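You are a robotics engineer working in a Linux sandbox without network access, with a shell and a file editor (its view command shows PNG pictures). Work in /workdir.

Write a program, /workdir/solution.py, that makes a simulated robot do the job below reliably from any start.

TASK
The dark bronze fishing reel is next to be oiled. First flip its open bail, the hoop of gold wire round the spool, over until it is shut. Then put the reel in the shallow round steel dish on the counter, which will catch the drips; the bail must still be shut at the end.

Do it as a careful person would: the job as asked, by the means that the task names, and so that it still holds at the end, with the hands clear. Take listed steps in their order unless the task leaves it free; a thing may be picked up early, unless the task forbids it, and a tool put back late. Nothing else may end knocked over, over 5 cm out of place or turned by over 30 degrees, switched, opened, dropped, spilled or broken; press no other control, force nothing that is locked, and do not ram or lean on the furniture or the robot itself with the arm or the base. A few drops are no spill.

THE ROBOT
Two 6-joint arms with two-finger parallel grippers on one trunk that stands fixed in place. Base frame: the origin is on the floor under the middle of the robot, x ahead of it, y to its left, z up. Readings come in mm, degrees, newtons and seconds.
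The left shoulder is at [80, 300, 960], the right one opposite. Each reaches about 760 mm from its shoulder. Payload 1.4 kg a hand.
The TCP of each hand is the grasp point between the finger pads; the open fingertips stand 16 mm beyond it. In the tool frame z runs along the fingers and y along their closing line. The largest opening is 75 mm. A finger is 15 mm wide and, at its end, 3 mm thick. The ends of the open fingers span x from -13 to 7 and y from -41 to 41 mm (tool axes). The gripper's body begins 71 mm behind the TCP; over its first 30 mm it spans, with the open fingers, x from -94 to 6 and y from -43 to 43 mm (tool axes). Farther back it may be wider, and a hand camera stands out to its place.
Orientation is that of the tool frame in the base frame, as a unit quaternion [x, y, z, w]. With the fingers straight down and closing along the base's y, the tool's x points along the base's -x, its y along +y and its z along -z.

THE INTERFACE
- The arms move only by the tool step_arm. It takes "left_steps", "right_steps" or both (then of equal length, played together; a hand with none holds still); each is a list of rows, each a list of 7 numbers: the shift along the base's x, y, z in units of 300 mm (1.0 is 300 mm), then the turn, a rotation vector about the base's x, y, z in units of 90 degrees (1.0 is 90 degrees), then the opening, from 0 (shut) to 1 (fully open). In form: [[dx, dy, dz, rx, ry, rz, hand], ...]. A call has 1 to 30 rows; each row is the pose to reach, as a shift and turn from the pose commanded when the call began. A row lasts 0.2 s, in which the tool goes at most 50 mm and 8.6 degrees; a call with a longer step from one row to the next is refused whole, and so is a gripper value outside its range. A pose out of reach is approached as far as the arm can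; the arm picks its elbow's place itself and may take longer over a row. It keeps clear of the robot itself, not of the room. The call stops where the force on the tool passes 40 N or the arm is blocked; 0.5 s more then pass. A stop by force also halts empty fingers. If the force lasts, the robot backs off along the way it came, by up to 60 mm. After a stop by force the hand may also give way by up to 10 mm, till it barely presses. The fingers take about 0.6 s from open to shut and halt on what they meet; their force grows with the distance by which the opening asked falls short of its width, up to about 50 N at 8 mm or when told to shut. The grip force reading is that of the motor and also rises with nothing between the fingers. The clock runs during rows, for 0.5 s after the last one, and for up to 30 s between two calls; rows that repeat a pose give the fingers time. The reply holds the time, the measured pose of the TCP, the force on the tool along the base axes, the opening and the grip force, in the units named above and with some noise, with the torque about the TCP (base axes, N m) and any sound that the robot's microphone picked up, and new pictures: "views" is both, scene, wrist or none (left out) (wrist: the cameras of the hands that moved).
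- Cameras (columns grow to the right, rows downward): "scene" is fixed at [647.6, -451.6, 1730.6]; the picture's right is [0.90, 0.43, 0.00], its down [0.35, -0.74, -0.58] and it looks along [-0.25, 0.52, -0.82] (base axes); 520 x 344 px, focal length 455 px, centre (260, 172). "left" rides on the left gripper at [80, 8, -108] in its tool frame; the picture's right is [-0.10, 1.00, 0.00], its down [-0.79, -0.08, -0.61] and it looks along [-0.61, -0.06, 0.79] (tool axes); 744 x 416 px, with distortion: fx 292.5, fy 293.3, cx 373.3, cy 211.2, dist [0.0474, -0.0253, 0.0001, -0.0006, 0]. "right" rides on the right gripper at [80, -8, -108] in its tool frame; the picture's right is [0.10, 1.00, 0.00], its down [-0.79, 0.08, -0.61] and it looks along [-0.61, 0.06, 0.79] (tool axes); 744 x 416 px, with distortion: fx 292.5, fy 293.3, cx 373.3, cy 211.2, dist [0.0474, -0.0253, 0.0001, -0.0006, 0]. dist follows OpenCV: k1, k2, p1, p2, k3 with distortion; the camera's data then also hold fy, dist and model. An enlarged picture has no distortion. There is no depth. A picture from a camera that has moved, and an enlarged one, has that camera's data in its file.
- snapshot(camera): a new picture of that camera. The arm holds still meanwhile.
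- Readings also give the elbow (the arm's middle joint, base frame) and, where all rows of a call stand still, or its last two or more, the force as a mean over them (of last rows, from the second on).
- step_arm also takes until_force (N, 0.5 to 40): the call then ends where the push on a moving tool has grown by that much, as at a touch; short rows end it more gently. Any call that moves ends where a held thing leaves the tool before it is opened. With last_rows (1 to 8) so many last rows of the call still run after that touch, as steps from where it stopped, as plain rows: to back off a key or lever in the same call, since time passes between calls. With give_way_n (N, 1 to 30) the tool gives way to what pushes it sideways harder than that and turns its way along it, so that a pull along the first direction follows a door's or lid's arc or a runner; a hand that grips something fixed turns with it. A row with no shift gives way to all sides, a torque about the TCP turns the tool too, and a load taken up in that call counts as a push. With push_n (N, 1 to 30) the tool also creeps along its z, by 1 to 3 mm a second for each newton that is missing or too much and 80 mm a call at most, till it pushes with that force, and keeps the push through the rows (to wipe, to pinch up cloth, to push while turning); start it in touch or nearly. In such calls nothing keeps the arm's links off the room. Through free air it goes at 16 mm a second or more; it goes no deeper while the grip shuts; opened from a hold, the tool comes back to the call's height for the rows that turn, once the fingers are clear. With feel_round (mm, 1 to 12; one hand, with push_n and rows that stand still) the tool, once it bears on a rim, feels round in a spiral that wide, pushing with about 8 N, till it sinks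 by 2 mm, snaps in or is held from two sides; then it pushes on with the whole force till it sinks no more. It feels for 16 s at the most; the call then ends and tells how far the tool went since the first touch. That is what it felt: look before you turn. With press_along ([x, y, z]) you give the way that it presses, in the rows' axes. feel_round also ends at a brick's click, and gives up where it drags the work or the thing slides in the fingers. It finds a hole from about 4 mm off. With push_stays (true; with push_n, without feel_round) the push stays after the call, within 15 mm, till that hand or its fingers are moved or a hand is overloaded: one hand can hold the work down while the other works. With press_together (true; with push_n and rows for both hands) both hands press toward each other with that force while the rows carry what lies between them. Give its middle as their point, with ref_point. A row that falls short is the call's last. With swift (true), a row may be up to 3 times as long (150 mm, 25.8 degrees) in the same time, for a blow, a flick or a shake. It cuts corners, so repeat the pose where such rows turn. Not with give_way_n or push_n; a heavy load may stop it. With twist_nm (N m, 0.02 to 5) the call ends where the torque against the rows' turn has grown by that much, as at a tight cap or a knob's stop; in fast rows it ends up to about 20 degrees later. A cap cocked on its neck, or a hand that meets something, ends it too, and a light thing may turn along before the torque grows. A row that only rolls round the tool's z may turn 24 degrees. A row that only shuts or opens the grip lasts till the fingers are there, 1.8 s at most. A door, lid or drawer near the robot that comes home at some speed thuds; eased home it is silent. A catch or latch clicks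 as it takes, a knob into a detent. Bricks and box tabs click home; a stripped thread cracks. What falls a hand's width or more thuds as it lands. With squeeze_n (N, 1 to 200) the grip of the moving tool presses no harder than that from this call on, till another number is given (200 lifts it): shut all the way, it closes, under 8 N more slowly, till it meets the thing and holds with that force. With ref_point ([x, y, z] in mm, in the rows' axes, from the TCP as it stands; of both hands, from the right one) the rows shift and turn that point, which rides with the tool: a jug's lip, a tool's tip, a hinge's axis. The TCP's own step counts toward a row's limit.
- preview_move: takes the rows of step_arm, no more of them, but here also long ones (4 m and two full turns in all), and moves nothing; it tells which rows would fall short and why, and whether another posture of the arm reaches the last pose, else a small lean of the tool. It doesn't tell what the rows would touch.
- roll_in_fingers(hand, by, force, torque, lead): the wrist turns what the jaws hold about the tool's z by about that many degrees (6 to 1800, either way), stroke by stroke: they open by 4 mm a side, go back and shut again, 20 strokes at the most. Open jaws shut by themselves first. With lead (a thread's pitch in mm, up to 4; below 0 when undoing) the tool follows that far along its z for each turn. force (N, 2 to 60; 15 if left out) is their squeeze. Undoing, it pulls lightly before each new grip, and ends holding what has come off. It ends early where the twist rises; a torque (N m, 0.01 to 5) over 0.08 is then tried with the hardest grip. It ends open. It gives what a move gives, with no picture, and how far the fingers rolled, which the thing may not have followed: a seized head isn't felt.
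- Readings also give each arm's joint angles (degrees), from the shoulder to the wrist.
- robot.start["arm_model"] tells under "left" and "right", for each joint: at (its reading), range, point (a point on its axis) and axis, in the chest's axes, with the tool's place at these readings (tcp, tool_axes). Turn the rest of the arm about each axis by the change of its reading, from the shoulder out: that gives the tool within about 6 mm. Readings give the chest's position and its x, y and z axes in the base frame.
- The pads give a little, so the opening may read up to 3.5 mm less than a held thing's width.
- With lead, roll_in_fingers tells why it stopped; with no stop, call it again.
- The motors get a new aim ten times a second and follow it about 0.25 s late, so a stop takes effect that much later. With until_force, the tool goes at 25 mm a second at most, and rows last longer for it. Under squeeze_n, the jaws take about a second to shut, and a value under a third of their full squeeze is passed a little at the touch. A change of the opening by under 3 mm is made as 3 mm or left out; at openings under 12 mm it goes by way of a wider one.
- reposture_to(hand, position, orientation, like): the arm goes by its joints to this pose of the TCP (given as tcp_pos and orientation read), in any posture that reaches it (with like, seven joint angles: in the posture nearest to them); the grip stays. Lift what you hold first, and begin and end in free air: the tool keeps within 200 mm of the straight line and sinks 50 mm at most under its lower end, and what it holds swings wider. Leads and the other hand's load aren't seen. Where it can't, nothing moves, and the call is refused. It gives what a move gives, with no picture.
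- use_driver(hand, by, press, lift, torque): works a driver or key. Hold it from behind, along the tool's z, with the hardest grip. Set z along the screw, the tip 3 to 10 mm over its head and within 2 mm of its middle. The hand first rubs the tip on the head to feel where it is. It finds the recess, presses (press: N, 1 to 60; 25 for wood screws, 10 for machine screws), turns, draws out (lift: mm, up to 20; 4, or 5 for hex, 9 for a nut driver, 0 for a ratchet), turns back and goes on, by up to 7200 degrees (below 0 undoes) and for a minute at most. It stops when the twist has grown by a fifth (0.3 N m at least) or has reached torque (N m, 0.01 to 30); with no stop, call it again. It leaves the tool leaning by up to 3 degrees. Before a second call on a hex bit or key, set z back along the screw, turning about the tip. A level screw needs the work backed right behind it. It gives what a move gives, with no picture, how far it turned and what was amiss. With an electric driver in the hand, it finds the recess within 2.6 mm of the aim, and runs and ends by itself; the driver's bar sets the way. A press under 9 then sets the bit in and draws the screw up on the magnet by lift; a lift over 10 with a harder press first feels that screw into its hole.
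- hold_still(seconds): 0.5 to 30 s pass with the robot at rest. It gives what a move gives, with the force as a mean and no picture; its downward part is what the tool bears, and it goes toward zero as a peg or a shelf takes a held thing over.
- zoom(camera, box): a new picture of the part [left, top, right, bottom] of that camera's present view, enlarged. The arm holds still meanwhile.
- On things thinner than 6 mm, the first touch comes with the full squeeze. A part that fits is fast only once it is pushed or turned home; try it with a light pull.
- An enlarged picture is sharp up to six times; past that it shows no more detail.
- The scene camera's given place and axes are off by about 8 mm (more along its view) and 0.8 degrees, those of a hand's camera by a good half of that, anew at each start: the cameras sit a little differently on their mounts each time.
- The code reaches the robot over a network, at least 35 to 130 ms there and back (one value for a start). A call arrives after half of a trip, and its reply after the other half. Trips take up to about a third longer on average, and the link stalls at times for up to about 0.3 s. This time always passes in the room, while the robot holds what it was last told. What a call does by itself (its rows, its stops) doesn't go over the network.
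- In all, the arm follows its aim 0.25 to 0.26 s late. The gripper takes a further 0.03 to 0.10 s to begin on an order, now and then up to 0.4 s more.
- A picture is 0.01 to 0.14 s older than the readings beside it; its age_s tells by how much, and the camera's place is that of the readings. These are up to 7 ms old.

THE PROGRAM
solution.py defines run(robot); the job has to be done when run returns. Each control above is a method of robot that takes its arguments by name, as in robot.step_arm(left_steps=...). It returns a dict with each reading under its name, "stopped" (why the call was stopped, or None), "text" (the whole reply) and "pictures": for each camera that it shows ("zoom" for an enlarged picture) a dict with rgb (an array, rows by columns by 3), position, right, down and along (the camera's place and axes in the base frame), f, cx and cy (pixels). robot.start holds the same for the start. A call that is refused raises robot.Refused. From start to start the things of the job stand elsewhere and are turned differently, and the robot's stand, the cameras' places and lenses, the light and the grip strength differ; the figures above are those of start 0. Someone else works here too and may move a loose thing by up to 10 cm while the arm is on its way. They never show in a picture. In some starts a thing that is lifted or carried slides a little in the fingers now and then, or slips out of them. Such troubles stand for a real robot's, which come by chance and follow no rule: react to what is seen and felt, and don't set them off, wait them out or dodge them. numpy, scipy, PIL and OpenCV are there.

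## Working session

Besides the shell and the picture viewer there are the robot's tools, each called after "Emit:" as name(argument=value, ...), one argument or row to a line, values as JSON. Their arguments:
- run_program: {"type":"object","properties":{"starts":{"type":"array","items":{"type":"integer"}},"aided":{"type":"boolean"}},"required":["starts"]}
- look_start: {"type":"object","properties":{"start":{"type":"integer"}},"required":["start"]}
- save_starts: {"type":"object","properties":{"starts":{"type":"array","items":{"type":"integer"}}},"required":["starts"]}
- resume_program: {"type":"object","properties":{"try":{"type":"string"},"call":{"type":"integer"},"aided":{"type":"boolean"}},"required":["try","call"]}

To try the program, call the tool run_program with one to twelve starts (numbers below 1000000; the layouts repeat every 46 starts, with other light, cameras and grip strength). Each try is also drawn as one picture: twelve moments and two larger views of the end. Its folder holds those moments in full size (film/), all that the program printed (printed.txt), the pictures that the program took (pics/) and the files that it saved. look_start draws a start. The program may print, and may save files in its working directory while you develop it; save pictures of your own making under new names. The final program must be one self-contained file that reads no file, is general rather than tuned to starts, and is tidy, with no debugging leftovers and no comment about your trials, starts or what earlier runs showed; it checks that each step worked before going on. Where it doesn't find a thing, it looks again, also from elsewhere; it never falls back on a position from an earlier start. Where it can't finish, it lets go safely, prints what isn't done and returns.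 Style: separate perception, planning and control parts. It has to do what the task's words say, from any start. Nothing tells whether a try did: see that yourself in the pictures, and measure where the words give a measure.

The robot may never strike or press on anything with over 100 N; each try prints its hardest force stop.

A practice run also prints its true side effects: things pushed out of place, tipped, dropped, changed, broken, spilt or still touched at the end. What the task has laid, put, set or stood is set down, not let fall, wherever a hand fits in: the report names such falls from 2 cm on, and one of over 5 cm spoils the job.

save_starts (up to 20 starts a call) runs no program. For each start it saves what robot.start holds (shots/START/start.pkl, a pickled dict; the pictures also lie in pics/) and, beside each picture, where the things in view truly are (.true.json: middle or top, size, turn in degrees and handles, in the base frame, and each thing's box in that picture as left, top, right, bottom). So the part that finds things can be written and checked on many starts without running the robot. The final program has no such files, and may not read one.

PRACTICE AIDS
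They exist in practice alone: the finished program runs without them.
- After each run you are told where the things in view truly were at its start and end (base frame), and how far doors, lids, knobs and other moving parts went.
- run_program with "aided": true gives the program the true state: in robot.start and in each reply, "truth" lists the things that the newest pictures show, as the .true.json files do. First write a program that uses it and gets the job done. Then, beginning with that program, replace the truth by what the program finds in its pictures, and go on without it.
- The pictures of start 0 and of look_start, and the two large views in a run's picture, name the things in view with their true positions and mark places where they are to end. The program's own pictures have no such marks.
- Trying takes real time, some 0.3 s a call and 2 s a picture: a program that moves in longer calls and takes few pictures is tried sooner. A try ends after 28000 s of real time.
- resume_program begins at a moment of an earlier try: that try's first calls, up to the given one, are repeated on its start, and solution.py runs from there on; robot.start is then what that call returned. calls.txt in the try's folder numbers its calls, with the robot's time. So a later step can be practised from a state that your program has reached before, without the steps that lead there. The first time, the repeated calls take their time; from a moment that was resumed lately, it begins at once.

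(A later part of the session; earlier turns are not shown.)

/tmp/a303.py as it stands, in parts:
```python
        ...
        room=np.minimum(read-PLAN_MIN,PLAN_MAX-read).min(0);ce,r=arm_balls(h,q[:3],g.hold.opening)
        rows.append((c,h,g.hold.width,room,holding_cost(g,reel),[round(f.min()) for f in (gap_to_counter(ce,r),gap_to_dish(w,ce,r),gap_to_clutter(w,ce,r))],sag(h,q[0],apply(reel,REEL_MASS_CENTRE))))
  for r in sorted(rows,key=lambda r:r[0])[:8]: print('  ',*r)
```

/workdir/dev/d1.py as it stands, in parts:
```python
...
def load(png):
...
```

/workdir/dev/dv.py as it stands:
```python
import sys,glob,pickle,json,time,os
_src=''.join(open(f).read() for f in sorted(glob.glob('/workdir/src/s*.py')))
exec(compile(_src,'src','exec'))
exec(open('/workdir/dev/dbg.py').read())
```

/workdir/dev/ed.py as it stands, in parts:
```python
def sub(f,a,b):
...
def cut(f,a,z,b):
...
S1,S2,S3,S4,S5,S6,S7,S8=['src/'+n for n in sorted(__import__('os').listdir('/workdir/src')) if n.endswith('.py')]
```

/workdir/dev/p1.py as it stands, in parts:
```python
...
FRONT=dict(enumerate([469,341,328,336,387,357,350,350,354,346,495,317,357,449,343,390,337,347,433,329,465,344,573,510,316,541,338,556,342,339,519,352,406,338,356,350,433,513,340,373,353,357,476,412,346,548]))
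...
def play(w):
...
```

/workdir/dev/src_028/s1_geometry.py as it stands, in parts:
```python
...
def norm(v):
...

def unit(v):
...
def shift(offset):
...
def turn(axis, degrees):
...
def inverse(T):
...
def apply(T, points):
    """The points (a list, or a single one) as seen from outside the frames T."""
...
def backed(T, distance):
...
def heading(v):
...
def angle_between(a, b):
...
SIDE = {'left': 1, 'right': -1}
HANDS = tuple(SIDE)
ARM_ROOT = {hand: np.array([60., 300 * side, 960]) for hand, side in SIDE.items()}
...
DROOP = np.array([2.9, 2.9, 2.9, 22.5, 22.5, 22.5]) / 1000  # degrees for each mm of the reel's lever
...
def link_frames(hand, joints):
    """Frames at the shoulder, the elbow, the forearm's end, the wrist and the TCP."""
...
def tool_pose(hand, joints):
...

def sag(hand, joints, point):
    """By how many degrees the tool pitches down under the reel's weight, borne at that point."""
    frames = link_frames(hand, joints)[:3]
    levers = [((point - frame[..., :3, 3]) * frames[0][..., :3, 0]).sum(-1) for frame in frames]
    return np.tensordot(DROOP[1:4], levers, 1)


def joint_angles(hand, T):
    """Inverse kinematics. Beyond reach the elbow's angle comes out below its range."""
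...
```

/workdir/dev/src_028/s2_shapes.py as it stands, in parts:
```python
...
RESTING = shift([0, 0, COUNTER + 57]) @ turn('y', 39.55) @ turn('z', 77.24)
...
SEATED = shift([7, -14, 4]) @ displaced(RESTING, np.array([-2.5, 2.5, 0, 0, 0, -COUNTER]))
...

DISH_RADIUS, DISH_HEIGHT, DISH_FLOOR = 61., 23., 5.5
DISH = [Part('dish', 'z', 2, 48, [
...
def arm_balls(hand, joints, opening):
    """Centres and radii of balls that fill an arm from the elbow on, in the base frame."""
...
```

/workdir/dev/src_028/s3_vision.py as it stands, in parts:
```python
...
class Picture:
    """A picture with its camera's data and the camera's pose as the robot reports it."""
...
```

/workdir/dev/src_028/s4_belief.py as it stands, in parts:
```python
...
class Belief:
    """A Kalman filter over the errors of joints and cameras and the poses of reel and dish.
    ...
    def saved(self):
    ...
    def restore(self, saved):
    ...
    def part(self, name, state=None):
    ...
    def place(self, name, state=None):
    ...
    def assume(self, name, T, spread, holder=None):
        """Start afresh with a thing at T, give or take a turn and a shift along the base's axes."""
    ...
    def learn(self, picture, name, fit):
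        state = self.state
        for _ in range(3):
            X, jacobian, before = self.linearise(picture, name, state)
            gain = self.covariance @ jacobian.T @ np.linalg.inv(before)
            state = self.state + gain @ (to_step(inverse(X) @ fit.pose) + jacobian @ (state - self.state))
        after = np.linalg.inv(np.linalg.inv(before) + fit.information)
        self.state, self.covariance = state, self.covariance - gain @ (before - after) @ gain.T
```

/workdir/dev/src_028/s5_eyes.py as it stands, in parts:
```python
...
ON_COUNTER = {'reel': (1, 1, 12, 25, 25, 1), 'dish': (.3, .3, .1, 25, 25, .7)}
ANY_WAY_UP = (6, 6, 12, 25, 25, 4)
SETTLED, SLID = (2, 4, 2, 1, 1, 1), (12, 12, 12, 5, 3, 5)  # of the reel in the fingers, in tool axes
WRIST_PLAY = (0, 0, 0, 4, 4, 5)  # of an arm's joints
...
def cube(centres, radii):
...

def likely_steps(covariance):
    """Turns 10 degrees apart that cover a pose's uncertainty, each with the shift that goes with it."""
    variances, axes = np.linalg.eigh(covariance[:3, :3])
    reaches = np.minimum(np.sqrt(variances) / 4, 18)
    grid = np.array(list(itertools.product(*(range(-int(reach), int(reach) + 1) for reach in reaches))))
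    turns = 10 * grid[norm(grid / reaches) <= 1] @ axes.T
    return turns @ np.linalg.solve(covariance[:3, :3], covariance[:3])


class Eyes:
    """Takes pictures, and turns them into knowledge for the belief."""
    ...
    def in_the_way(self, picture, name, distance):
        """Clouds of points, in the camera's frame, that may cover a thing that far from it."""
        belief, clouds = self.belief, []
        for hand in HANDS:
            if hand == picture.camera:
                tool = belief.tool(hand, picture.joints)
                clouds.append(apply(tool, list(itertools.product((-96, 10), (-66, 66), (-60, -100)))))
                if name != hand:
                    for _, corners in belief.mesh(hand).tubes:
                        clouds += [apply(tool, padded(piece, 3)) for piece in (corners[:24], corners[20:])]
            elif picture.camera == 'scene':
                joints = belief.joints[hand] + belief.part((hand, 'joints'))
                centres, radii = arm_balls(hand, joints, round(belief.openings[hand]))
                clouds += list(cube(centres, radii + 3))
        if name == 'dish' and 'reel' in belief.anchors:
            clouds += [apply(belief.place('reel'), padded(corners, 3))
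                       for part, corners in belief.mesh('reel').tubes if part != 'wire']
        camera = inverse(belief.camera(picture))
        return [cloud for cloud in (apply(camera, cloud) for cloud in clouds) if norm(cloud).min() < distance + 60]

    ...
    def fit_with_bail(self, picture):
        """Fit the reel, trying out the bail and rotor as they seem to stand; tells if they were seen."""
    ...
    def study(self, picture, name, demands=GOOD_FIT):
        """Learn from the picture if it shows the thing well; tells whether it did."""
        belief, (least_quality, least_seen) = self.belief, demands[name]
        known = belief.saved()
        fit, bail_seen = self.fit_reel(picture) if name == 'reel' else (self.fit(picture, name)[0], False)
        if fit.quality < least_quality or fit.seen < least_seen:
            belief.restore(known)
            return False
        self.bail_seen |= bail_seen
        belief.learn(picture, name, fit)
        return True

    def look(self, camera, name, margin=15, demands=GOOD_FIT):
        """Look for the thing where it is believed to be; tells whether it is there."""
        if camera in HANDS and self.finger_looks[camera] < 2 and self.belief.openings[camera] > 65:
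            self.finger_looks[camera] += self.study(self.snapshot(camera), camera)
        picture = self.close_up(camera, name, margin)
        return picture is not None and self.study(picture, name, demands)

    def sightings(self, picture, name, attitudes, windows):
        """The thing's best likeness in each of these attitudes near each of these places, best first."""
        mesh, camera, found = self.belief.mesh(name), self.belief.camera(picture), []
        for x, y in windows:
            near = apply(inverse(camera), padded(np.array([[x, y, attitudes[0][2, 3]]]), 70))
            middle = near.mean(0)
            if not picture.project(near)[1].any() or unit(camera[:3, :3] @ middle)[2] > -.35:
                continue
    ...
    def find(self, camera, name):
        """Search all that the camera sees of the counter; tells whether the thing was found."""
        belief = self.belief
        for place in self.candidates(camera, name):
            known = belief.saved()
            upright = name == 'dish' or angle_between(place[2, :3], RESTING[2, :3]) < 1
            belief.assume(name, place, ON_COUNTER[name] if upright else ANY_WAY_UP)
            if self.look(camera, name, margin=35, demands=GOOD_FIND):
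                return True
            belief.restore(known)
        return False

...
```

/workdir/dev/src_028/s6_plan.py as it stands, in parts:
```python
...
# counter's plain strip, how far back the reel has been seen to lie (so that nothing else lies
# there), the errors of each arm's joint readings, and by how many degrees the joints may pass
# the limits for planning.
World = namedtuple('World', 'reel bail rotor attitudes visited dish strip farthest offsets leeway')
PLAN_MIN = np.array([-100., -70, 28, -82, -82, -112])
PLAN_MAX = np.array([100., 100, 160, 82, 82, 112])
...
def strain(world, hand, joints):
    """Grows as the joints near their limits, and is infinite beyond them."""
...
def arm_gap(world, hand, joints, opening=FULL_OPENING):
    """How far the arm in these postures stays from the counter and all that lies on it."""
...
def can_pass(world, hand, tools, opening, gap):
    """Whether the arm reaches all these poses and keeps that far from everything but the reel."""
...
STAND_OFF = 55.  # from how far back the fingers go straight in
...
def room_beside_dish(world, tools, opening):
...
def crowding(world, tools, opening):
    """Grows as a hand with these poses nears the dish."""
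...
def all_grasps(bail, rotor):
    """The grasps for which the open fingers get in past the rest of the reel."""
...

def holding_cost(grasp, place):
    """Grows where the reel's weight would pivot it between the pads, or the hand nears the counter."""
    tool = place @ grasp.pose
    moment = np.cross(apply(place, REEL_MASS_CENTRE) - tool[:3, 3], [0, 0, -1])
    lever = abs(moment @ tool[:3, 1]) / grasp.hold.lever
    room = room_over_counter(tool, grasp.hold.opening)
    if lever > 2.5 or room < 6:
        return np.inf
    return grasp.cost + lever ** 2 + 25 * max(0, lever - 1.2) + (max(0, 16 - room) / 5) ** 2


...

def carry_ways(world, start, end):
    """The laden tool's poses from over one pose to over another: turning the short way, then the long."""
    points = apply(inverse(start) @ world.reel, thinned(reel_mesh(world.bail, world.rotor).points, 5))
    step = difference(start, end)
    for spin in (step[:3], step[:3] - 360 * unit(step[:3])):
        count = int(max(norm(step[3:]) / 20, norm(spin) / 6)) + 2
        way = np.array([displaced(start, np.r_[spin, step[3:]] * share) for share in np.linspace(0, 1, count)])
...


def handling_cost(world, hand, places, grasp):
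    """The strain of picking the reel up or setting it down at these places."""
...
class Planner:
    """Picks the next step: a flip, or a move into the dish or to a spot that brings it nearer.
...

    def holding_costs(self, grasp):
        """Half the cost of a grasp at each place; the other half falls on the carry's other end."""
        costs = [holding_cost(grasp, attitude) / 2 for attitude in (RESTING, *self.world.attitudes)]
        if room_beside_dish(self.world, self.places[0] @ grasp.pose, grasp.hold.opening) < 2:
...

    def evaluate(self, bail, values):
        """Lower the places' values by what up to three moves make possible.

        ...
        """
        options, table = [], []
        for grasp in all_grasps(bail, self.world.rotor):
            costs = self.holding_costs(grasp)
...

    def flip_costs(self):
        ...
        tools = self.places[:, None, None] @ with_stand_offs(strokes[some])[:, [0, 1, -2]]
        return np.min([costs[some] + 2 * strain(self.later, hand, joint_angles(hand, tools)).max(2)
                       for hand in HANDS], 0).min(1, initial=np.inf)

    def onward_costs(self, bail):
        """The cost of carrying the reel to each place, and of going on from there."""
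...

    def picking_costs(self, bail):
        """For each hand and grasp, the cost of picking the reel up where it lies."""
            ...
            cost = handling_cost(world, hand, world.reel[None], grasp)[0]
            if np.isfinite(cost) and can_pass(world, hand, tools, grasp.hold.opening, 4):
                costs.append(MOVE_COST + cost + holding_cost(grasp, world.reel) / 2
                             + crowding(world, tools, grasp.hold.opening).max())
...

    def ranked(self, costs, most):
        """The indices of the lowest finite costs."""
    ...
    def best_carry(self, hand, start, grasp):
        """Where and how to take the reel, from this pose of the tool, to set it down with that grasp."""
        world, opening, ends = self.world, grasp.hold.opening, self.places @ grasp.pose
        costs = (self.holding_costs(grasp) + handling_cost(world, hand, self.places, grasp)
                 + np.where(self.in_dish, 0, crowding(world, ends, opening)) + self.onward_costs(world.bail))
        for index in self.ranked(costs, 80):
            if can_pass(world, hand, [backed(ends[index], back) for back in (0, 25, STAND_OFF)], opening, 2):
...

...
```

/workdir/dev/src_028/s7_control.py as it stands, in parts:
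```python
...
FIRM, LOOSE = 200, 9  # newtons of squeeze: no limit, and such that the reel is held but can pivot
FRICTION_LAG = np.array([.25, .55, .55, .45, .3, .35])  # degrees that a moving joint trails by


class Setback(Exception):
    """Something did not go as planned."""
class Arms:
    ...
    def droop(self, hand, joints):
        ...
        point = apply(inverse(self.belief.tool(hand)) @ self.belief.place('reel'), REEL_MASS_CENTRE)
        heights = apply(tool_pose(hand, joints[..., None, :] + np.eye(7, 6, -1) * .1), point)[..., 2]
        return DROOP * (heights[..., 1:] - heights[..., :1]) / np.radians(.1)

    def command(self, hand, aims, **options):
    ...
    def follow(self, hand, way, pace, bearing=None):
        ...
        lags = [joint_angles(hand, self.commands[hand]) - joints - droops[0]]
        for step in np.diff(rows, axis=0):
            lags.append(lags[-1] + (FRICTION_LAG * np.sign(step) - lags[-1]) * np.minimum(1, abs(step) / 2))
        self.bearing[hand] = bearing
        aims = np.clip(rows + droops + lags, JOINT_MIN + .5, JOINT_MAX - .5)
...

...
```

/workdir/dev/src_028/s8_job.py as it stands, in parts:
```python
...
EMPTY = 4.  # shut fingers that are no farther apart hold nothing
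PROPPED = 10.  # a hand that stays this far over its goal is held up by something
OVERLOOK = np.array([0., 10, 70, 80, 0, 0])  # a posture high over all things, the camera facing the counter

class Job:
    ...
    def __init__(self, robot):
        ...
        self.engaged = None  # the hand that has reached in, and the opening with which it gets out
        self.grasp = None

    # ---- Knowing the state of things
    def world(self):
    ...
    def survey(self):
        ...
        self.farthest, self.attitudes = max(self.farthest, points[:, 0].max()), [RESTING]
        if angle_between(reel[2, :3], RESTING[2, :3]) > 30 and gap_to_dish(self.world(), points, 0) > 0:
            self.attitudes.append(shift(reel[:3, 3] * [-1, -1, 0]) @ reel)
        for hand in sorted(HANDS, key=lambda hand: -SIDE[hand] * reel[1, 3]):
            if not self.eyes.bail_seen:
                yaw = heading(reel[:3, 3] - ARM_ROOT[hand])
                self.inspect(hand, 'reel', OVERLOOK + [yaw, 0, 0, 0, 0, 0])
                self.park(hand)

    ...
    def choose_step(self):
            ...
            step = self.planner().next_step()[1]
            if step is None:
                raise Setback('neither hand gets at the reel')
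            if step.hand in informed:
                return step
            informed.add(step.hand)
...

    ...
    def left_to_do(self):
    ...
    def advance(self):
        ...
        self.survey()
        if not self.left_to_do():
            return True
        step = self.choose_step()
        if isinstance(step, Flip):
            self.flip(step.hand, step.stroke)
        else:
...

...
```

```bash
cd /workdir; cat > /tmp/g2.py <<'E'
exec(open('/workdir/dev/p1.py').read().split("if __name__")[0])
import glob,json
def hidden(cam,h,q,pts):
    c,r=arm_balls(h,q,75);s,e=link_frames(h,q)[:2];c=np.r_[c,np.linspace(s[:3,3],e[:3,3],5)];r=np.r_[r,[50]*5]
    d=unit(pts-cam);rel=c-cam;t=d@rel.T;perp=np.sqrt(np.maximum(0,(rel*rel).sum(1)-t*t))
    return ((perp<r+10)&(t>0)).any(1).mean()
cams={}
for f in glob.glob('shots/*/pics/*scene.json')+glob.glob('runs/*/pics/000_scene.json'):
    s=int(f.split('/')[1].split('start')[-1]);cams[s]=np.array(json.load(open(f))['position'])
print(len(cams))
cands=[(25,-25,80,70),(45,-25,80,70),(65,-25,80,70),(5,-25,80,70),(-10,-25,80,70),(25,-45,50,80),(25,-55,45,70),(45,-55,45,70),(5,-55,45,70)]
for q in cands: print(q,tool_pose('left',np.r_[q,0,0])[:3,3],link_frames('left',np.r_[q,0,0])[1][:3,3])
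for s,cam in sorted(cams.items()):
    f=FRONT[s%46];pts=np.array([[x,y,930] for x in np.arange(f+30,f+290,30) for y in range(-350,351,30)])
    for h in HANDS:
        v=[hidden(cam,h,np.array([q[0]*SIDE[h],*q[1:],0,0]),pts) for q in cands]
        if v[0]>.02: print(s,cam.round(),h,' '.join('%2d'%(100*x) for x in v))
E
OMP_NUM_THREADS=1 python3 /tmp/g2.py; cat runs/02[4-9]*/notes.txt runs/030*/notes.txt | grep " dish .* ok" | awk '{print $6, $5, $3}' | sort -n | awk '$1<330 || $2<0.34' | tr '\n' ';'; sed -n '/def arm_balls/,/^$/p;/def hand_balls/,/^$/p' src/s2_shapes.py
```

```text
145
(25, -25, 80, 70) [ 283.2  404.1 1215.1] [ -23.   261.3 1199.3]
(45, -25, 80, 70) [ 234.2  474.2 1215.1] [  -4.8  235.2 1199.3]
(65, -25, 80, 70) [ 164.1  523.2 1215.1] [  21.3  217.  1199.3]
(5, -25, 80, 70) [ 305.4  321.5 1215.1] [ -31.2  292.  1199.3]
(-10, -25, 80, 70) [ 302.6  257.2 1215.1] [ -30.2  315.9 1199.3]
(25, -45, 50, 80) [  94.6  316.1 1373.1] [ -91.1  229.6 1146.7]
(25, -55, 45, 70) [  -1.4  271.4 1424.3] [-117.9  217.1 1111.4]
(45, -55, 45, 70) [  12.1  252.1 1424.3] [ -78.8  161.2 1111.4]
(5, -55, 45, 70) [  -7.5  294.1 1424.3] [-135.5  282.9 1111.4]
4 [ 125.  535. 1663.] left 25  5  0 41 40  0  0  0  0
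6 [ -39. -727. 2034.] right 21  9  0 25 26  0  0  0  0
14 [ 142. -517. 1803.] right  8  0  0 15 16  0  0  0  0
28 [ 171.  472. 1721.] left  8  0  0 16 18  0  0  0  0
33 [  -9.  342. 1732.] left 12  1  0 28 37  0  0  0  0
34 [ -23.  568. 2037.] left 12  3  0 19 18  0  0  0  0
35 [ 159. -620. 1751.] right 11  1  0 20 21  0  0  0  0
50 [  62.  390. 1745.] left  9  0  0 25 28  0  0  0  0
52 [   9.  336. 1750.] left  7  0  0 26 36  0  0  0  0
106 [  -3.  347. 1736.] left 12  1  0 29 37  0  0  0  0
111 [  83. -818. 2018.] right 13  3  0 18 18  0  0  0  0
133 [ 120. -590. 1733.] right 20  5  0 32 34  0  0  0  0
171 [   6.  386. 1707.] left 22  5  0 39 43  0  0  0  0
172 [ 122. -549. 1774.] right 13  1  0 22 24  0  0  0  0
176 [  -2.  443. 1651.] left 43 30  9 55 55  0  0  0  0
183 [  91.  423. 1650.] left  6  0  0 15 17  0  0  0  0
185 [ -18. -852. 1941.] right 35 19  0 43 40  0  0  0  0
190 [  99. -718. 2092.] right  4  0  0  8  7  0  0  0  0
192 [ 140. -497. 1823.] right  6  0  0 12 12  0  0  0  0
203 [ 265. -812. 1549.] right  6  0  0  9  7  0  0  0  0
204 [  -4.  386. 1592.] left 36 18  1 56 62  0  0  0  0
212 [ -41. -547. 1680.] right 65 55 36 59 59  3  0  0  0
225 [ 160. -623. 1719.] right 13  1  0 25 21  0  0  0  0
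309 [ -96. -761. 1974.] right 40 25  8 44 43  0  0  0  0
101 0.27 right;103 0.30 right;110 0.42 right;111 0.37 left;116 0.26 right;116 0.52 left;130 0.48 left;131 0.33 right;133 0.28 scene;133 0.30 right;135 0.33 right;136 0.28 right;136 0.59 left;137 0.25 right;138 0.56 left;140 0.48 left;141 0.48 left;141 0.50 right;142 0.26 right;142 0.44 left;144 0.30 right;145 0.43 left;145 0.56 left;147 0.53 left;148 0.28 right;148 0.33 right;149 0.27 right;150 0.36 right;152 0.37 right;153 0.27 scene;153 0.45 right;154 0.44 right;156 0.57 left;160 0.40 right;160 0.60 left;161 0.37 right;162 0.59 left;164 0.49 left;166 0.33 scene;171 0.58 left;197 0.39 left;199 0.49 left;210 0.38 left;211 0.56 scene;241 0.42 right;250 0.41 right;280 0.39 right;299 0.35 scene;309 0.38 scene;316 0.57 scene;320 0.48 scene;321 0.55 scene;382 0.30 scene;385 0.27 scene;435 0.30 right;def hand_balls(opening):
    """Balls (x, y, z, radius) in the tool frame that fill the fingers, gripper and camera."""
    balls = []
    for z in (14.5, 10, 5, 0, -6, -13, -21, -30, -41, -54):
        back, front, inner, outer = (np.interp(-z, -FINGER[:, 0], column) for column in FINGER.T[1:])
        radius = max(2., .55 * (outer - inner))
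        count = int(np.ceil((front - back - 2 * radius) / max(5, 1.5 * radius))) + 1
        y = (opening + inner + outer) / 2
        balls += block(np.linspace(back + radius, front - radius, count), (y, -y), [z], radius)
    width = max(43, opening / 2 + 22) - 18
    balls += block(np.linspace(-76, -10, 4), np.linspace(-width, width, 4), [-83], 22)
    balls += block([-44], [0], (-115, -140, -166), 36)
    balls += block(np.linspace(0, 66, 5), [0], [-118], 15) + block([88], (-8, 8), [-116], 19)
    return np.array(balls)

def arm_balls(hand, joints, opening):
    """Centres and radii of balls that fill an arm from the elbow on, in the base frame."""
    _, elbow, forearm, wrist, tcp = link_frames(hand, joints)
    groups = [(tcp, hand_balls(opening)),
              (wrist, np.array(block((-35, -70), [0], [0], 38) + block([-35], [0], [-40], 42))),
              (elbow, np.array([(*(FOREARM * share), 46) for share in np.linspace(0, 1, 6)]))]
    return (np.concatenate([apply(frame, balls[:, :3]) for frame, balls in groups], -2),
            np.concatenate([balls[:, 3] for _, balls in groups]))
```

```bash
cd /workdir; python3 - <<'E'
s=open('/tmp/g2.py').read().split('cands=')[0]
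s+='''
P={s:np.array([[x,y,930] for x in np.arange(FRONT[s%46]+10,FRONT[s%46]+290,40) for y in range(-400,401,40)]) for s in cams}
near={s:c for s,c in cams.items() if c[0]<500}
print(len(near))
for q in [(25,-25,80,70),(25,-35,65,75),(35,-35,65,75),(25,-40,60,75),(35,-40,60,75),(25,-45,50,80),(35,-45,50,80),(25,-45,60,70),(35,-45,60,70),(25,-45,70,70),(35,-45,70,70),(35,-35,50,80),(35,-30,50,75),(35,-35,60,60)]:
    v=np.array([max(hidden(c,h,np.array([q[0]*SIDE[h],*q[1:],0,0]),P[s]) for h in HANDS) for s,c in near.items()])
    qq=np.r_[q,0,0];c,r=arm_balls('left',qq,75)
    print(q,'max %.2f mean %.3f n>0 %d'%(v.max(),v.mean(),(v>0).sum()),'box',(c-r[:,None]).min(0),(c+r[:,None]).max(0))
'''
open('/tmp/g3.py','w').write(s)
E
OMP_NUM_THREADS=1 python3 /tmp/g3.py
```

```text
145
49
(25, -25, 80, 70) max 0.54 mean 0.106 n>0 28 box [-212.1  148.6 1153.3] [ 316.9  455.9 1442. ]
(25, -35, 65, 75) max 0.90 mean 0.071 n>0 12 box [-277.   118.3 1130.3] [ 238.2  412.3 1504.9]
(35, -35, 65, 75) max 0.87 mean 0.068 n>0 12 box [-249.    69.8 1130.3] [ 228.8  435.4 1504.9]
(25, -40, 60, 75) max 0.47 mean 0.031 n>0 9 box [-306.1  104.8 1116.2] [ 195.1  392.2 1514.3]
(35, -40, 60, 75) max 0.44 mean 0.031 n>0 9 box [-275.3   51.4 1116.2] [ 189.9  408.1 1514.3]
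(25, -45, 50, 80) max 0.05 mean 0.001 n>0 2 box [-332.5   92.4 1100.7] [ 126.6  360.3 1510.2]
(35, -45, 50, 80) max 0.09 mean 0.002 n>0 2 box [-299.2   34.7 1100.7] [ 128.   364.8 1510.2]
(25, -45, 60, 70) max 0.30 mean 0.017 n>0 8 box [-332.5   92.4 1100.7] [ 166.4  378.8 1513. ]
(35, -45, 60, 70) max 0.31 mean 0.020 n>0 8 box [-299.2   34.7 1100.7] [ 163.9  389.9 1513. ]
(25, -45, 70, 70) max 0.37 mean 0.023 n>0 9 box [-332.5   92.4 1100.7] [ 199.5  394.2 1495.4]
(35, -45, 70, 70) max 0.37 mean 0.022 n>0 9 box [-299.2   34.7 1100.7] [ 193.8  410.9 1495.4]
(35, -35, 50, 80) max 0.54 mean 0.040 n>0 9 box [-249.    69.8 1130.3] [ 186.9  406.  1529.7]
(35, -30, 50, 75) max 0.99 mean 0.085 n>0 14 box [-220.7   89.7 1142.6] [ 220.8  429.8 1540.7]
(35, -35, 60, 60) max 1.00 mean 0.094 n>0 16 box [-249.    69.8 1130.3] [ 228.6  435.2 1537.8]
```

```bash
cd /workdir; cp -r src dev/src_030; cat dev/ed.py; sed -n 76,92p src/s2_shapes.py; python3 - <<'E'
exec(open('dev/ed.py').read())
# A: friction grows with load
sub(S7,"FRICTION_LAG = np.array([.25, .55, .55, .45, .3, .35])  # degrees that a moving joint trails by\n",
"# Degrees that a moving joint trails by, and how many more for each mm of the hand's lever on it.\n"
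"FRICTION_LAG, LOADED_LAG = np.array([.22, 0, 0, .2, .22, .32]), np.array([0, 1.5, 1.35, 2.6, 6, 0]) / 1000\n"
"HAND_MASS_CENTRE = np.array([-44., 0, -100])\n")
sub(S7,'''        heights = apply(tool_pose(hand, joints[..., None, :] + np.eye(7, 6, -1) * .1), point)[..., 2]
        return DROOP * (heights[..., 1:] - heights[..., :1]) / np.radians(.1)
''','''        return DROOP * levers(hand, joints, point)
''')
sub(S7,'''        for step in np.diff(rows, axis=0):
            lags.append(lags[-1] + (FRICTION_LAG * np.sign(step) - lags[-1]) * np.minimum(1, abs(step) / 2))
''','''        frictions = FRICTION_LAG + LOADED_LAG * abs(levers(hand, rows[1:], HAND_MASS_CENTRE))
        for step, friction in zip(np.diff(rows, axis=0), frictions):
            lags.append(lags[-1] + (friction * np.sign(step) - lags[-1]) * np.minimum(1, abs(step) / 2))
''')
sub(S1,'''def sag(hand, joints, point):''','''def levers(hand, joints, point):
    """How far a point of the tool rises for each radian that a joint turns."""
    heights = apply(tool_pose(hand, joints[..., None, :] + np.eye(7, 6, -1) * .1), point)[..., 2]
    return (heights[..., 1:] - heights[..., :1]) / np.radians(.1)


def sag(hand, joints, point):''')
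# B: askew or turned rotor
sub(S2,"DISH_RADIUS, DISH_HEIGHT, DISH_FLOOR =","DISH_RADIUS, DISH_HEIGHT, DISH_FLOOR =")
sub(S5,'''def likely_steps(covariance):''','''def tilt_of(reel):
    """By how many degrees a reel in this pose leans from the way it rests on the counter."""
    return angle_between(reel[2, :3], RESTING[2, :3])


def likely_steps(covariance):''')
sub(S5,"angle_between(place[2, :3], RESTING[2, :3]) < 1","tilt_of(place) < 1")
sub(S8,"angle_between(reel[2, :3], RESTING[2, :3]) > 30","tilt_of(reel) > 30")
sub(S5,'''        belief.learn(picture, name, fit)
        return True
''','''        belief.learn(picture, name, fit)
        if name == 'reel' and not belief.holder and 3 < tilt_of(belief.place(name)) < 25:
            self.try_level(picture, fit.quality)
        return True

    def try_level(self, picture, quality):
        """A turned rotor can make the reel seem to lean; see whether it fits better lying level."""
        belief = self.belief
        known, reel = belief.saved(), belief.place('reel')
        level = shift([*reel[:2, 3], 0]) @ turn('z', heading(reel[:3, 2])) @ RESTING
        belief.assume('reel', level, LEVEL)
        fit = self.fit_with_bail(picture)[0]
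        if fit.quality > quality:
            belief.learn(picture, 'reel', fit)
        else:
            belief.restore(known)
''')
sub(S5,"ANY_WAY_UP = (6, 6, 12, 25, 25, 4)\n","LEVEL, ANY_WAY_UP = (.3, .3, 4, 3, 3, 1), (6, 6, 12, 25, 25, 4)\n")
# D: wider masks near the camera
sub(S5,'''                clouds += list(cube(centres, radii + 3))
''','''                nearness = np.maximum(0, 1 - norm(centres - picture.reported[:3, 3]) / distance)
                clouds += list(cube(centres, radii + 3 + 30 * nearness))
''')
# C: re-seat once
sub(S6,'''def carry_ways(''','''def off_seat(world):
    """How far the reel lies from its best place in the dish."""
    return norm((world.reel @ inverse(SEATED) - world.dish)[:2, 3])


def carry_ways(''')
E
cat > /tmp/b1.py <<'E'
exec(open('/workdir/dev/dv.py').read())
import glob
class R: start=None
def eyes(L,i):
    b=Belief();b.__dict__.update(copy.deepcopy(L[i][3]));e=Eyes.__new__(Eyes);e.belief=b;e.bail_seen=False;return e,Picture(L[i][0],L[i][1])
for d in sorted(glob.glob('runs/0[23][0-9]_start*')):
    if d[5:8] not in ('026','027','028','029','030'): continue
    L=pickle.load(open(d+'/log.pkl','rb'));idx=[i for i,l in enumerate(L) if l[2]=='reel' and not l[3]['holder']]
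    i=idx[-1]
    while i-1 in idx and L[i-1][1] is L[i][1]: i-=1
    if '303' in d: i=10
    e,p=eyes(L,i);calls=[];f=e.try_level
    def g(p,q):
        t=tilt_of(e.belief.place('reel'));f(p,q);calls.append('try %.1f->%.1f q%.2f'%(t,tilt_of(e.belief.place('reel')),q))
    e.try_level=g;ok=e.study(p,'reel');b=e.belief;w=World(b.place('reel'),b.bail,b.rotor,*[None]*2,b.place('dish'),*[None]*4)
    print(d[5:],p.camera,ok,'tilt %.1f rotor %d off %.1f'%(tilt_of(w.reel),b.rotor,off_seat(w)),calls)
E
OMP_NUM_THREADS=1 python3 /tmp/b1.py
```

```text
def sub(f,a,b):
    f='/workdir/'+f;s=open(f).read();assert s.count(a)==1,(f,a[:60],s.count(a));open(f,'w').write(s.replace(a,b))
def cut(f,a,z,b):
    f='/workdir/'+f;s=open(f).read();assert s.count(a)==1,(f,a,s.count(a));i=s.index(a);j=s.index(z,i+1) if z else len(s);open(f,'w').write(s[:i]+b+s[j:])
S1,S2,S3,S4,S5,S6,S7,S8=['src/'+n for n in sorted(__import__('os').listdir('/workdir/src')) if n.endswith('.py')]
            (-18.5, 54.3), (-33.1, 45), (-43.5, 30)]]),
]
REEL_CENTRE = np.array([12., -12, 0])
REEL_RADIUS = 112.
REEL_MASS_CENTRE = np.array([4., -6, -7])
BAIL_SHUT, BAIL_OPEN, BAIL_PRESSED = 0, 118, 102  # the last: open, with the reel lying on it
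CRANK_HUB, GEAR_RATIO = np.array([5.6, 0, -36.6]), 5.2
# How the reel lies on a flat top: on the rear of its body, the end of its foot and its crank.
RESTING = shift([0, 0, COUNTER + 57]) @ turn('y', 39.55) @ turn('z', 77.24)
# How it lies in the dish, from the dish's middle: body on the floor, crank and stem over the rim.
SEATED = shift([7, -14, 4]) @ displaced(RESTING, np.array([-2.5, 2.5, 0, 0, 0, -COUNTER]))
# How it may lie after a fall: on its belly or the side away from the crank, the spool nearly level.
TOPPLED = [shift([0, 0, COUNTER + 35]) @ turn('y', tilt) @ turn('z', -roll) @ shift(-REEL_MASS_CENTRE)
           for tilt in (85, 68) for roll in range(80, 201, 20)]

DISH_RADIUS, DISH_HEIGHT, DISH_FLOOR = 61., 23., 5.5
DISH = [Part('dish', 'z', 2, 48, [
026_start184 scene True tilt 2.9 rotor 5 off 4.3 []
026_start188 scene True tilt 4.1 rotor 0 off 6.1 ['try 4.1->4.1 q0.66']
026_start190 scene True tilt 3.6 rotor 0 off 7.7 ['try 3.6->3.6 q0.58']
026_start191 scene True tilt 3.9 rotor 0 off 7.4 ['try 3.9->3.9 q0.69']
026_start192 scene True tilt 4.0 rotor -3 off 2.4 ['try 4.0->4.0 q0.59']
026_start193 scene True tilt 4.2 rotor 0 off 7.1 ['try 4.2->4.2 q0.75']
026_start197 scene True tilt 6.1 rotor 0 off 5.0 ['try 6.1->6.1 q0.73']
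026_start198 scene True tilt 3.8 rotor 0 off 0.4 ['try 3.8->3.8 q0.57']
026_start199 scene True tilt 3.7 rotor 0 off 3.0 ['try 3.7->3.7 q0.68']
026_start200 scene True tilt 3.4 rotor 92 off 3.7 ['try 3.4->3.4 q0.65']
026_start201 scene True tilt 3.9 rotor 0 off 5.4 ['try 3.9->3.9 q0.60']
026_start202 scene True tilt 4.0 rotor -1 off 6.2 ['try 4.0->4.0 q0.70']
027_start205 scene True tilt 3.9 rotor 19 off 4.3 ['try 3.9->3.9 q0.63']
027_start206 scene True tilt 4.0 rotor 15 off 3.2 ['try 4.0->4.0 q0.71']
027_start219 scene True tilt 3.8 rotor 9 off 2.3 ['try 3.8->3.8 q0.58']
027_start221 scene True tilt 4.5 rotor 22 off 4.5 ['try 4.5->4.5 q0.63']
027_start237 scene True tilt 4.4 rotor 13 off 8.3 ['try 4.4->4.4 q0.56']
027_start246 scene True tilt 4.1 rotor 14 off 5.8 ['try 4.1->4.1 q0.67']
028_start200 scene True tilt 4.2 rotor 4 off 2.5 ['try 4.2->4.2 q0.64']
028_start207 scene True tilt 4.6 rotor 0 off 2.1 ['try 4.6->4.6 q0.58']
028_start208 scene True tilt 4.1 rotor 0 off 7.2 ['try 4.1->4.1 q0.60']
028_start209 scene True tilt 3.8 rotor 0 off 1.9 ['try 3.8->3.8 q0.64']
028_start210 scene True tilt 3.5 rotor -3 off 4.7 ['try 3.5->3.5 q0.58']
028_start211 scene True tilt 3.7 rotor 5 off 5.0 ['try 3.7->3.7 q0.66']
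028_start212 left True tilt 3.9 rotor 0 off 1.1 ['try 3.9->3.9 q0.64']
028_start213 scene True tilt 3.6 rotor 0 off 4.4 ['try 3.6->3.6 q0.63']
028_start214 scene True tilt 3.2 rotor 0 off 3.9 ['try 3.2->3.2 q0.70']
028_start216 scene True tilt 4.0 rotor 14 off 1.3 ['try 4.0->4.0 q0.65']
028_start225 scene True tilt 4.6 rotor 1 off 4.1 ['try 4.6->4.6 q0.69']
028_start226 scene True tilt 4.1 rotor 0 off 7.6 ['try 4.1->4.1 q0.68']
029_start185 scene True tilt 5.1 rotor 0 off 3.5 ['try 5.1->5.1 q0.73']
029_start186 scene True tilt 3.3 rotor 0 off 3.5 ['try 3.3->3.3 q0.60']
029_start187 scene True tilt 4.2 rotor 0 off 0.3 ['try 4.2->4.2 q0.64']
029_start189 scene True tilt 4.5 rotor -4 off 5.7 ['try 4.5->4.5 q0.63']
029_start194 scene True tilt 4.2 rotor 3 off 6.9 ['try 4.2->4.2 q0.62']
029_start195 scene True tilt 4.2 rotor 0 off 4.6 ['try 4.2->4.2 q0.68']
029_start196 scene True tilt 3.8 rotor 0 off 8.0 ['try 3.8->3.8 q0.66']
029_start203 scene True tilt 4.3 rotor 0 off 7.4 ['try 4.3->4.3 q0.68']
029_start204 scene True tilt 3.6 rotor 0 off 2.6 ['try 3.6->3.6 q0.66']
029_start215 scene True tilt 4.0 rotor 0 off 1.3 ['try 4.0->4.0 q0.71']
029_start217 scene True tilt 3.9 rotor -3 off 3.1 ['try 3.9->3.9 q0.59']
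029_start228 scene True tilt 3.9 rotor 0 off 1.2 ['try 3.9->3.9 q0.64']
030_start300 scene True tilt 3.9 rotor 0 off 7.8 ['try 3.9->3.9 q0.63']
030_start301 scene True tilt 4.1 rotor 0 off 4.2 ['try 4.1->4.1 q0.75']
030_start302 scene True tilt 4.2 rotor -4 off 2.0 ['try 4.2->4.2 q0.61']
030_start303 scene True tilt 0.2 rotor 14 off 200.7 ['try 8.8->0.2 q0.65']
030_start304 scene True tilt 3.5 rotor 0 off 1.9 ['try 3.5->3.5 q0.57']
030_start305 scene True tilt 3.9 rotor 0 off 4.3 ['try 3.9->3.9 q0.64']
030_start306 scene True tilt 3.5 rotor 0 off 3.0 ['try 3.5->3.5 q0.56']
030_start307 scene True tilt 4.0 rotor 0 off 19.8 ['try 4.0->4.0 q0.71']
030_start308 scene True tilt 4.5 rotor 7 off 0.5 ['try 4.5->4.5 q0.72']
030_start309 left True tilt 5.2 rotor 0 off 8.9 ['try 5.2->5.2 q0.61']
030_start310 scene True tilt 4.1 rotor -4 off 2.3 ['try 4.1->4.1 q0.68']
030_start311 scene True tilt 3.1 rotor 0 off 2.9 ['try 3.1->3.1 q0.53']
```

```bash
cd /workdir; python3 - <<'E'
exec(open('dev/ed.py').read())
sub(S5,"LEVEL, ANY_WAY_UP = (.3, .3, 4, 3, 3, 1)","LEVEL, ANY_WAY_UP = (.3, .3, 4, 10, 10, 1)")
sub(S8,"PROPPED = 10.  # a hand that stays this far over its goal is held up by something\n",
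"PROPPED = 10.  # a hand that stays this far over its goal is held up by something\n"
"WELL_SEATED = 14.  # a reel that lies farther from its best place in the dish is set in once more\n")
sub(S8,"        self.grasp = None\n","        self.grasp, self.was_in_dish = None, False\n")
sub(S8,'''        if not self.left_to_do():
            return True
''','''        if not self.left_to_do():
            if self.was_in_dish or off_seat(self.world()) < WELL_SEATED:
                return True
            self.was_in_dish = True
''')
sub(S8,'''        for hand in sorted(HANDS, key=lambda hand: -SIDE[hand] * reel[1, 3]):
            if not self.eyes.bail_seen:
                yaw = heading(reel[:3, 3] - ARM_ROOT[hand])
''','''        self.examine_reel()

    def examine_reel(self):
        """Unless the bail has been seen, look from above with the nearer hand, then with the other."""
        reel = self.belief.place('reel')
        for hand in sorted(HANDS, key=lambda hand: -SIDE[hand] * reel[1, 3]):
            if not self.eyes.bail_seen:
                yaw = heading(reel[:3, 3] - ARM_ROOT[hand])
''')
sub(S8,'''            if step is None:
                raise Setback('neither''','''            if step is None:
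                self.eyes.bail_seen = False
                self.examine_reel()
                raise Setback('neither''')
# F: less room is demanded after setbacks
sub(S6,"# there), the errors of each arm's joint readings, and by how many degrees the joints may pass\n# the limits for planning.",
"# there), the errors of each arm's joint readings, and by how many degrees or millimetres the\n# limits for planning may be passed.")
sub(S6,"def holding_cost(grasp, place):","def holding_cost(world, grasp, place):")
sub(S6,"if lever > 2.5 or room < 6:","if lever > 2.5 or room < min(6, 8 - world.leeway):")
sub(S6,"costs = [holding_cost(grasp, attitude) / 2 for attitude in (RESTING, *self.world.attitudes)]","costs = [holding_cost(self.later, grasp, attitude) / 2 for attitude in (RESTING, *self.world.attitudes)]")
sub(S6,"holding_cost(grasp, world.reel) / 2","holding_cost(world, grasp, world.reel) / 2")
sub(S6,"can_pass(world, hand, tools, grasp.hold.opening, 4):","can_pass(world, hand, tools, grasp.hold.opening, 5 - world.leeway / 2):")
E
sed -i 's/holding_cost(g,reel)/holding_cost(w,g,reel)/' /tmp/a303.py; OMP_NUM_THREADS=1 python3 /tmp/a303.py | sed '/----/,$d' | tail -8
cat > /tmp/b2.py <<'E'
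exec(open('/tmp/b1.py').read().split('for d in')[0]);exec(open('/workdir/dev/p1.py').read().split("if __name__")[0].split('\n',1)[1])
for d,i in (('030_start303',10),('030_start307',14)):
    L=pickle.load(open(f'runs/{d}/log.pkl','rb'));e,p=eyes(L,i);e.study(p,'reel');b=e.belief
    w=world(int(d[-3:])%46)._replace(reel=b.place('reel'),dish=b.place('dish'),bail=b.bail,rotor=b.rotor,offsets={h:b.part((h,'joints')) for h in HANDS});print(d,play(w))
L=pickle.load(open('runs/030_start309/log.pkl','rb'));e,p=eyes(L,11);f,v=e.fit(p,'dish');print(f.quality,f.seen)
E
OMP_NUM_THREADS=1 python3 /tmp/b2.py; awk 'length>115' src/*.py
```

```text
[[  0.8  -0.2   0.5 672.6]
 [  0.5   0.8  -0.4   4. ]
 [ -0.3   0.6   0.8 959.4]
 [  0.    0.    0.    1. ]] -38.587191738891654 0 118 {'left': array([ 0.8,  0.6, -1.3,  1.6, -0. ,  3.5]), 'right': array([-0. ,  1. , -1.3,  1.8, -0. , -0. ])} (556, 804) -39.22567409732343 [684. 172. 957.]
0 picking finite 0 vals 994 1033 inf inf
3 picking finite 1 vals 1000 1039 inf 27.798919548750185
   left 12 9.5 17.881008289663416
24.9 Tl(179,17 s5.5)->651,0,-45 | 17.9 Sr(-97,25 s7.5)->676,-350,-135 | 7.7 Fr(-14,17) | 5.7 Lr(-64,40 s7.4)->dish 9s
030_start303 19.8 Sr(-116,20 s8.1)->676,0,-45 | 19.9 Sr(-116,20 s8.2)->676,0,-45 | 19.9 Sr(-116,20 s8.2)->676,0,-45 | 19.9 Sr(-116,20 s8.2)->676,0,-45 | 19.9 Sr(-116,20 s8.2)->676,0,-45 | 19.9 Sr(-116,20 s8.2)->676,0,-45 | 19.9 Sr(-116,20 s8.2)->676,0,-45 41s
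030_start307 5.3 Lr(57,33 s6.3)->dish 5s
0.21398469767228298 84.93827410305862
```

```bash
cd /workdir; cat > /tmp/b3.py <<'E'
exec(open('/tmp/b2.py').read().split('for d,i')[0])
L=pickle.load(open(f'runs/030_start303/log.pkl','rb'));e,p=eyes(L,10);e.study(p,'reel');b=e.belief
w=world(303%46)._replace(reel=shift([676,0,0])@turn('z',-45)@RESTING,dish=b.place('dish'),bail=b.bail,rotor=b.rotor,offsets={h:b.part((h,'joints')) for h in HANDS})
P=Planner(w,0);pc=P.picking_costs(118);on=P.onward_costs(118);k0=np.argmin(abs(P.places-w.reel).max((1,2)));print('value here',P.values[118][k0],w.dish[:3,3])
nm=lambda T:'%d,%d,%d'%(*T[:2,3],heading(T[:3,2]))
for i in np.where(np.isfinite(pc))[0]:
    h,g=P.options[118][i];t=P.tables[118][i]+on;d=-(RESTING@g.pose)[:3,2]
    c,carry=P.best_carry(h,w.reel@g.pose,g)
    print(h,g.hold.width,'(%d,%d)'%(heading(d),np.degrees(np.arcsin(d[2]))),'pick %.1f'%pc[i],'table',[(nm(P.places[k]),round(t[k],1),round(P.values[118][k],1)) for k in np.argsort(t)[:4]],'carry',c,carry and nm(carry.target))
E
OMP_NUM_THREADS=1 python3 /tmp/b3.py
```

```text
value here 14.011052565823196 [ 679.3 -184.2  900.1]
right 57 (-125,25) pick 6.3 table [('651,-350,-120', np.float64(11.8), np.float64(7.8)), ('676,0,-45', np.float64(15.3), np.float64(14.0)), ('676,0,-30', np.float64(15.5), np.float64(14.1)), ('673,-198,-47', np.float64(15.5), np.float64(13.9))] carry 15.3018135752925 676,0,-45
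right 57 (-116,20) pick 5.4 table [('651,-350,-120', np.float64(10.7), np.float64(7.8)), ('676,0,-45', np.float64(14.4), np.float64(14.0)), ('676,0,-59', np.float64(14.5), np.float64(14.0)), ('651,0,-75', np.float64(14.6), np.float64(13.5))] carry 14.443113354343367 676,0,-45
left 12 (163,18) pick 9.2 table [('676,0,-30', np.float64(17.5), np.float64(14.1)), ('651,0,-30', np.float64(18.2), np.float64(14.4)), ('676,0,-45', np.float64(18.2), np.float64(14.0)), ('676,50,-30', np.float64(18.4), np.float64(14.8))] carry 17.473861642159356 676,0,-30
left 12 (163,18) pick 8.3 table [('676,0,-30', np.float64(16.4), np.float64(14.1)), ('651,0,-30', np.float64(17.1), np.float64(14.4)), ('676,0,-45', np.float64(17.3), np.float64(14.0)), ('676,50,-30', np.float64(17.4), np.float64(14.8))] carry 16.385453083166606 676,0,-30
left 12 (179,17) pick 7.6 table [('676,150,-45', np.float64(16.0), np.float64(13.2)), ('676,0,-30', np.float64(16.2), np.float64(14.1)), ('676,250,-30', np.float64(16.4), np.float64(13.2)), ('676,200,-45', np.float64(16.4), np.float64(13.1))] carry 15.99788904826054 676,150,-45
left 12 (-164,15) pick 7.1 table [('676,150,-45', np.float64(15.8), np.float64(13.2)), ('676,100,-59', np.float64(16.0), np.float64(13.1)), ('676,200,-45', np.float64(16.0), np.float64(13.1)), ('701,200,-45', np.float64(16.1), np.float64(13.2))] carry 15.818858040684848 676,150,-45
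left 12 (-149,13) pick 8.6 table [('676,100,-59', np.float64(17.1), np.float64(13.1)), ('676,150,-45', np.float64(17.3), np.float64(13.2)), ('676,50,-59', np.float64(17.3), np.float64(13.5)), ('676,150,-59', np.float64(17.3), np.float64(13.1))] carry 17.130991647441167 676,100,-59
left 12 (-162,24) pick 8.3 table [('676,150,-45', np.float64(16.8), np.float64(13.2)), ('676,200,-45', np.float64(17.0), np.float64(13.1)), ('676,250,-45', np.float64(17.3), np.float64(13.1)), ('676,0,-45', np.float64(17.3), np.float64(14.0))] carry 16.788975775883557 676,150,-45
```

```bash
cd /workdir; cat >> /tmp/b3.py <<'E'
print('---')
for i in np.where(np.isfinite(pc))[0][:2]:
    h,g=P.options[118][i];t=P.tables[118][i]+on;k=np.argmin(t);end=P.places[k]@g.pose;op=g.hold.opening
    print('crowd',crowding(w,end,op),'pass',can_pass(w,h,[backed(end,x) for x in (0,25,55)],op,2),'q',joint_angles(h,end),joint_angles(h,w.reel@g.pose))
    for way in carry_ways(w,w.reel@g.pose,end):
        q=joint_angles(h,way);print(len(way),'min room',np.minimum(q-w.offsets[h]-PLAN_MIN,PLAN_MAX-q+w.offsets[h]).min(0),'gap',arm_gap(w._replace(reel=None),h,q,op).min())
E
OMP_NUM_THREADS=1 python3 /tmp/b3.py | sed -n '/---/,$p'
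```

```text
---
crowd 8.142443791519693 pass False q [ 6.7 50.3 52.7 44.4 59.1 84.6] [27.2 53.6 53.5  9.7 15.9 39.1]
19 min room [72.8 47.2 15.7 30.3 22.9 27.4] gap 35.094014824700935
49 min room [ 72.8  15.2 -30.1 -78.3  17.8 -68. ] gap -7.6443324276219755
crowd 10.794872952642578 pass False q [ 6.3 39.6 78.7 10.4 56.5 68.4] [24.9 50.1 65.  -4.8  5.9 36.9]
19 min room [75.1 52.3 32.7 66.3 25.5 43.6] gap 27.01072934887725
49 min room [ 75.1  13.6 -30.1 -82.1  12.2 -66.2] gap -11.945404767027526
```

```bash
cd /workdir; python3 - <<'E'
exec(open('dev/ed.py').read())
cut(S6,"    def holding_costs(self, grasp):","    def evaluate(",'''    def grasp_costs(self, world, hand, grasp):
        """The cost of picking the reel up or setting it down at each place; half the grasp's is in it."""
        costs = [holding_cost(world, grasp, attitude) / 2 for attitude in (RESTING, *world.attitudes)]
        if room_beside_dish(world, self.places[0] @ grasp.pose, grasp.hold.opening) < 2:
            costs[0] = np.inf
        costs = np.repeat(costs, self.sizes) + self.risks
        some = np.isfinite(costs)
        costs[some] += handling_cost(world, hand, self.places[some], grasp)
        some = np.isfinite(costs) & ~self.in_dish
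        tools = self.places[some] @ grasp.pose
        costs[some] += crowding(world, np.array([tools, backed(tools, STAND_OFF)]), grasp.hold.opening).max(0)
        return costs

''')
cut(S6,"        options, table = [], []\n","        for _ in range(3):\n            values",'''        options = list(itertools.product(HANDS, all_grasps(bail, self.world.rotor)))
        table = np.array([self.grasp_costs(self.later, hand, grasp) for hand, grasp in options])
''')
cut(S6,"        return np.min([costs[some] + 2 * strain(self.later","    def onward_costs",'''        totals = np.min([costs[some] + 2 * strain(self.later, hand, joint_angles(hand, tools)).max(2)
                         for hand in HANDS], 0)
        totals[np.isfinite(totals)] += crowding(self.world, tools[np.isfinite(totals)], 0).max(1)
        return totals.min(1, initial=np.inf)

''')
cut(S6,"        costs = (self.holding_costs(grasp) + handling_cost","        for index in self.ranked(costs, 80)",'''        costs = self.grasp_costs(world, hand, grasp) + self.onward_costs(world.bail)
''')
E
OMP_NUM_THREADS=1 python3 /tmp/b2.py; OMP_NUM_THREADS=1 python3 dev/p1.py "[27,3,12,22]"; nproc
```

```text
030_start303 20.0 Sr(-116,20 s8.1)->651,0,-75 | 13.5 Sl(-116,20 s7.5)->676,0,-120 | 8.0 Fr(-23,13) | 6.4 Lr(-71,24 s8.0)->dish 40s
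030_start307 5.3 Lr(57,33 s6.3)->dish 8s
0.21398469767228298 84.93827410305862
27 684,172,-39 26.3 Tl(179,17 s5.5)->651,250,-45 | 16.5 Sl(-97,25 s5.2)->676,0,-135 | 8.4 Fr(3,3) | 7.2 Lr(-64,18 s7.8)->dish 32s
3 464,-10,-63 8.0 Fr(-41,11) | 5.7 Lr(-64,40 s5.6)->dish 14s
12 610,123,30 17.7 Tr(147,17 s7.2)->477,50,119 | 6.7 Fl(-2,13) | 6.3 Lr(61,37 s4.2)->dish 21s
22 660,107,-41 27.3 Tl(179,17 s5.9)->668,0,-45 | 18.8 Sr(-97,25 s7.5)->693,-300,-135 | 7.7 Fr(-50,1) | 5.7 Lr(-64,40 s7.5)->dish 17s
2
```

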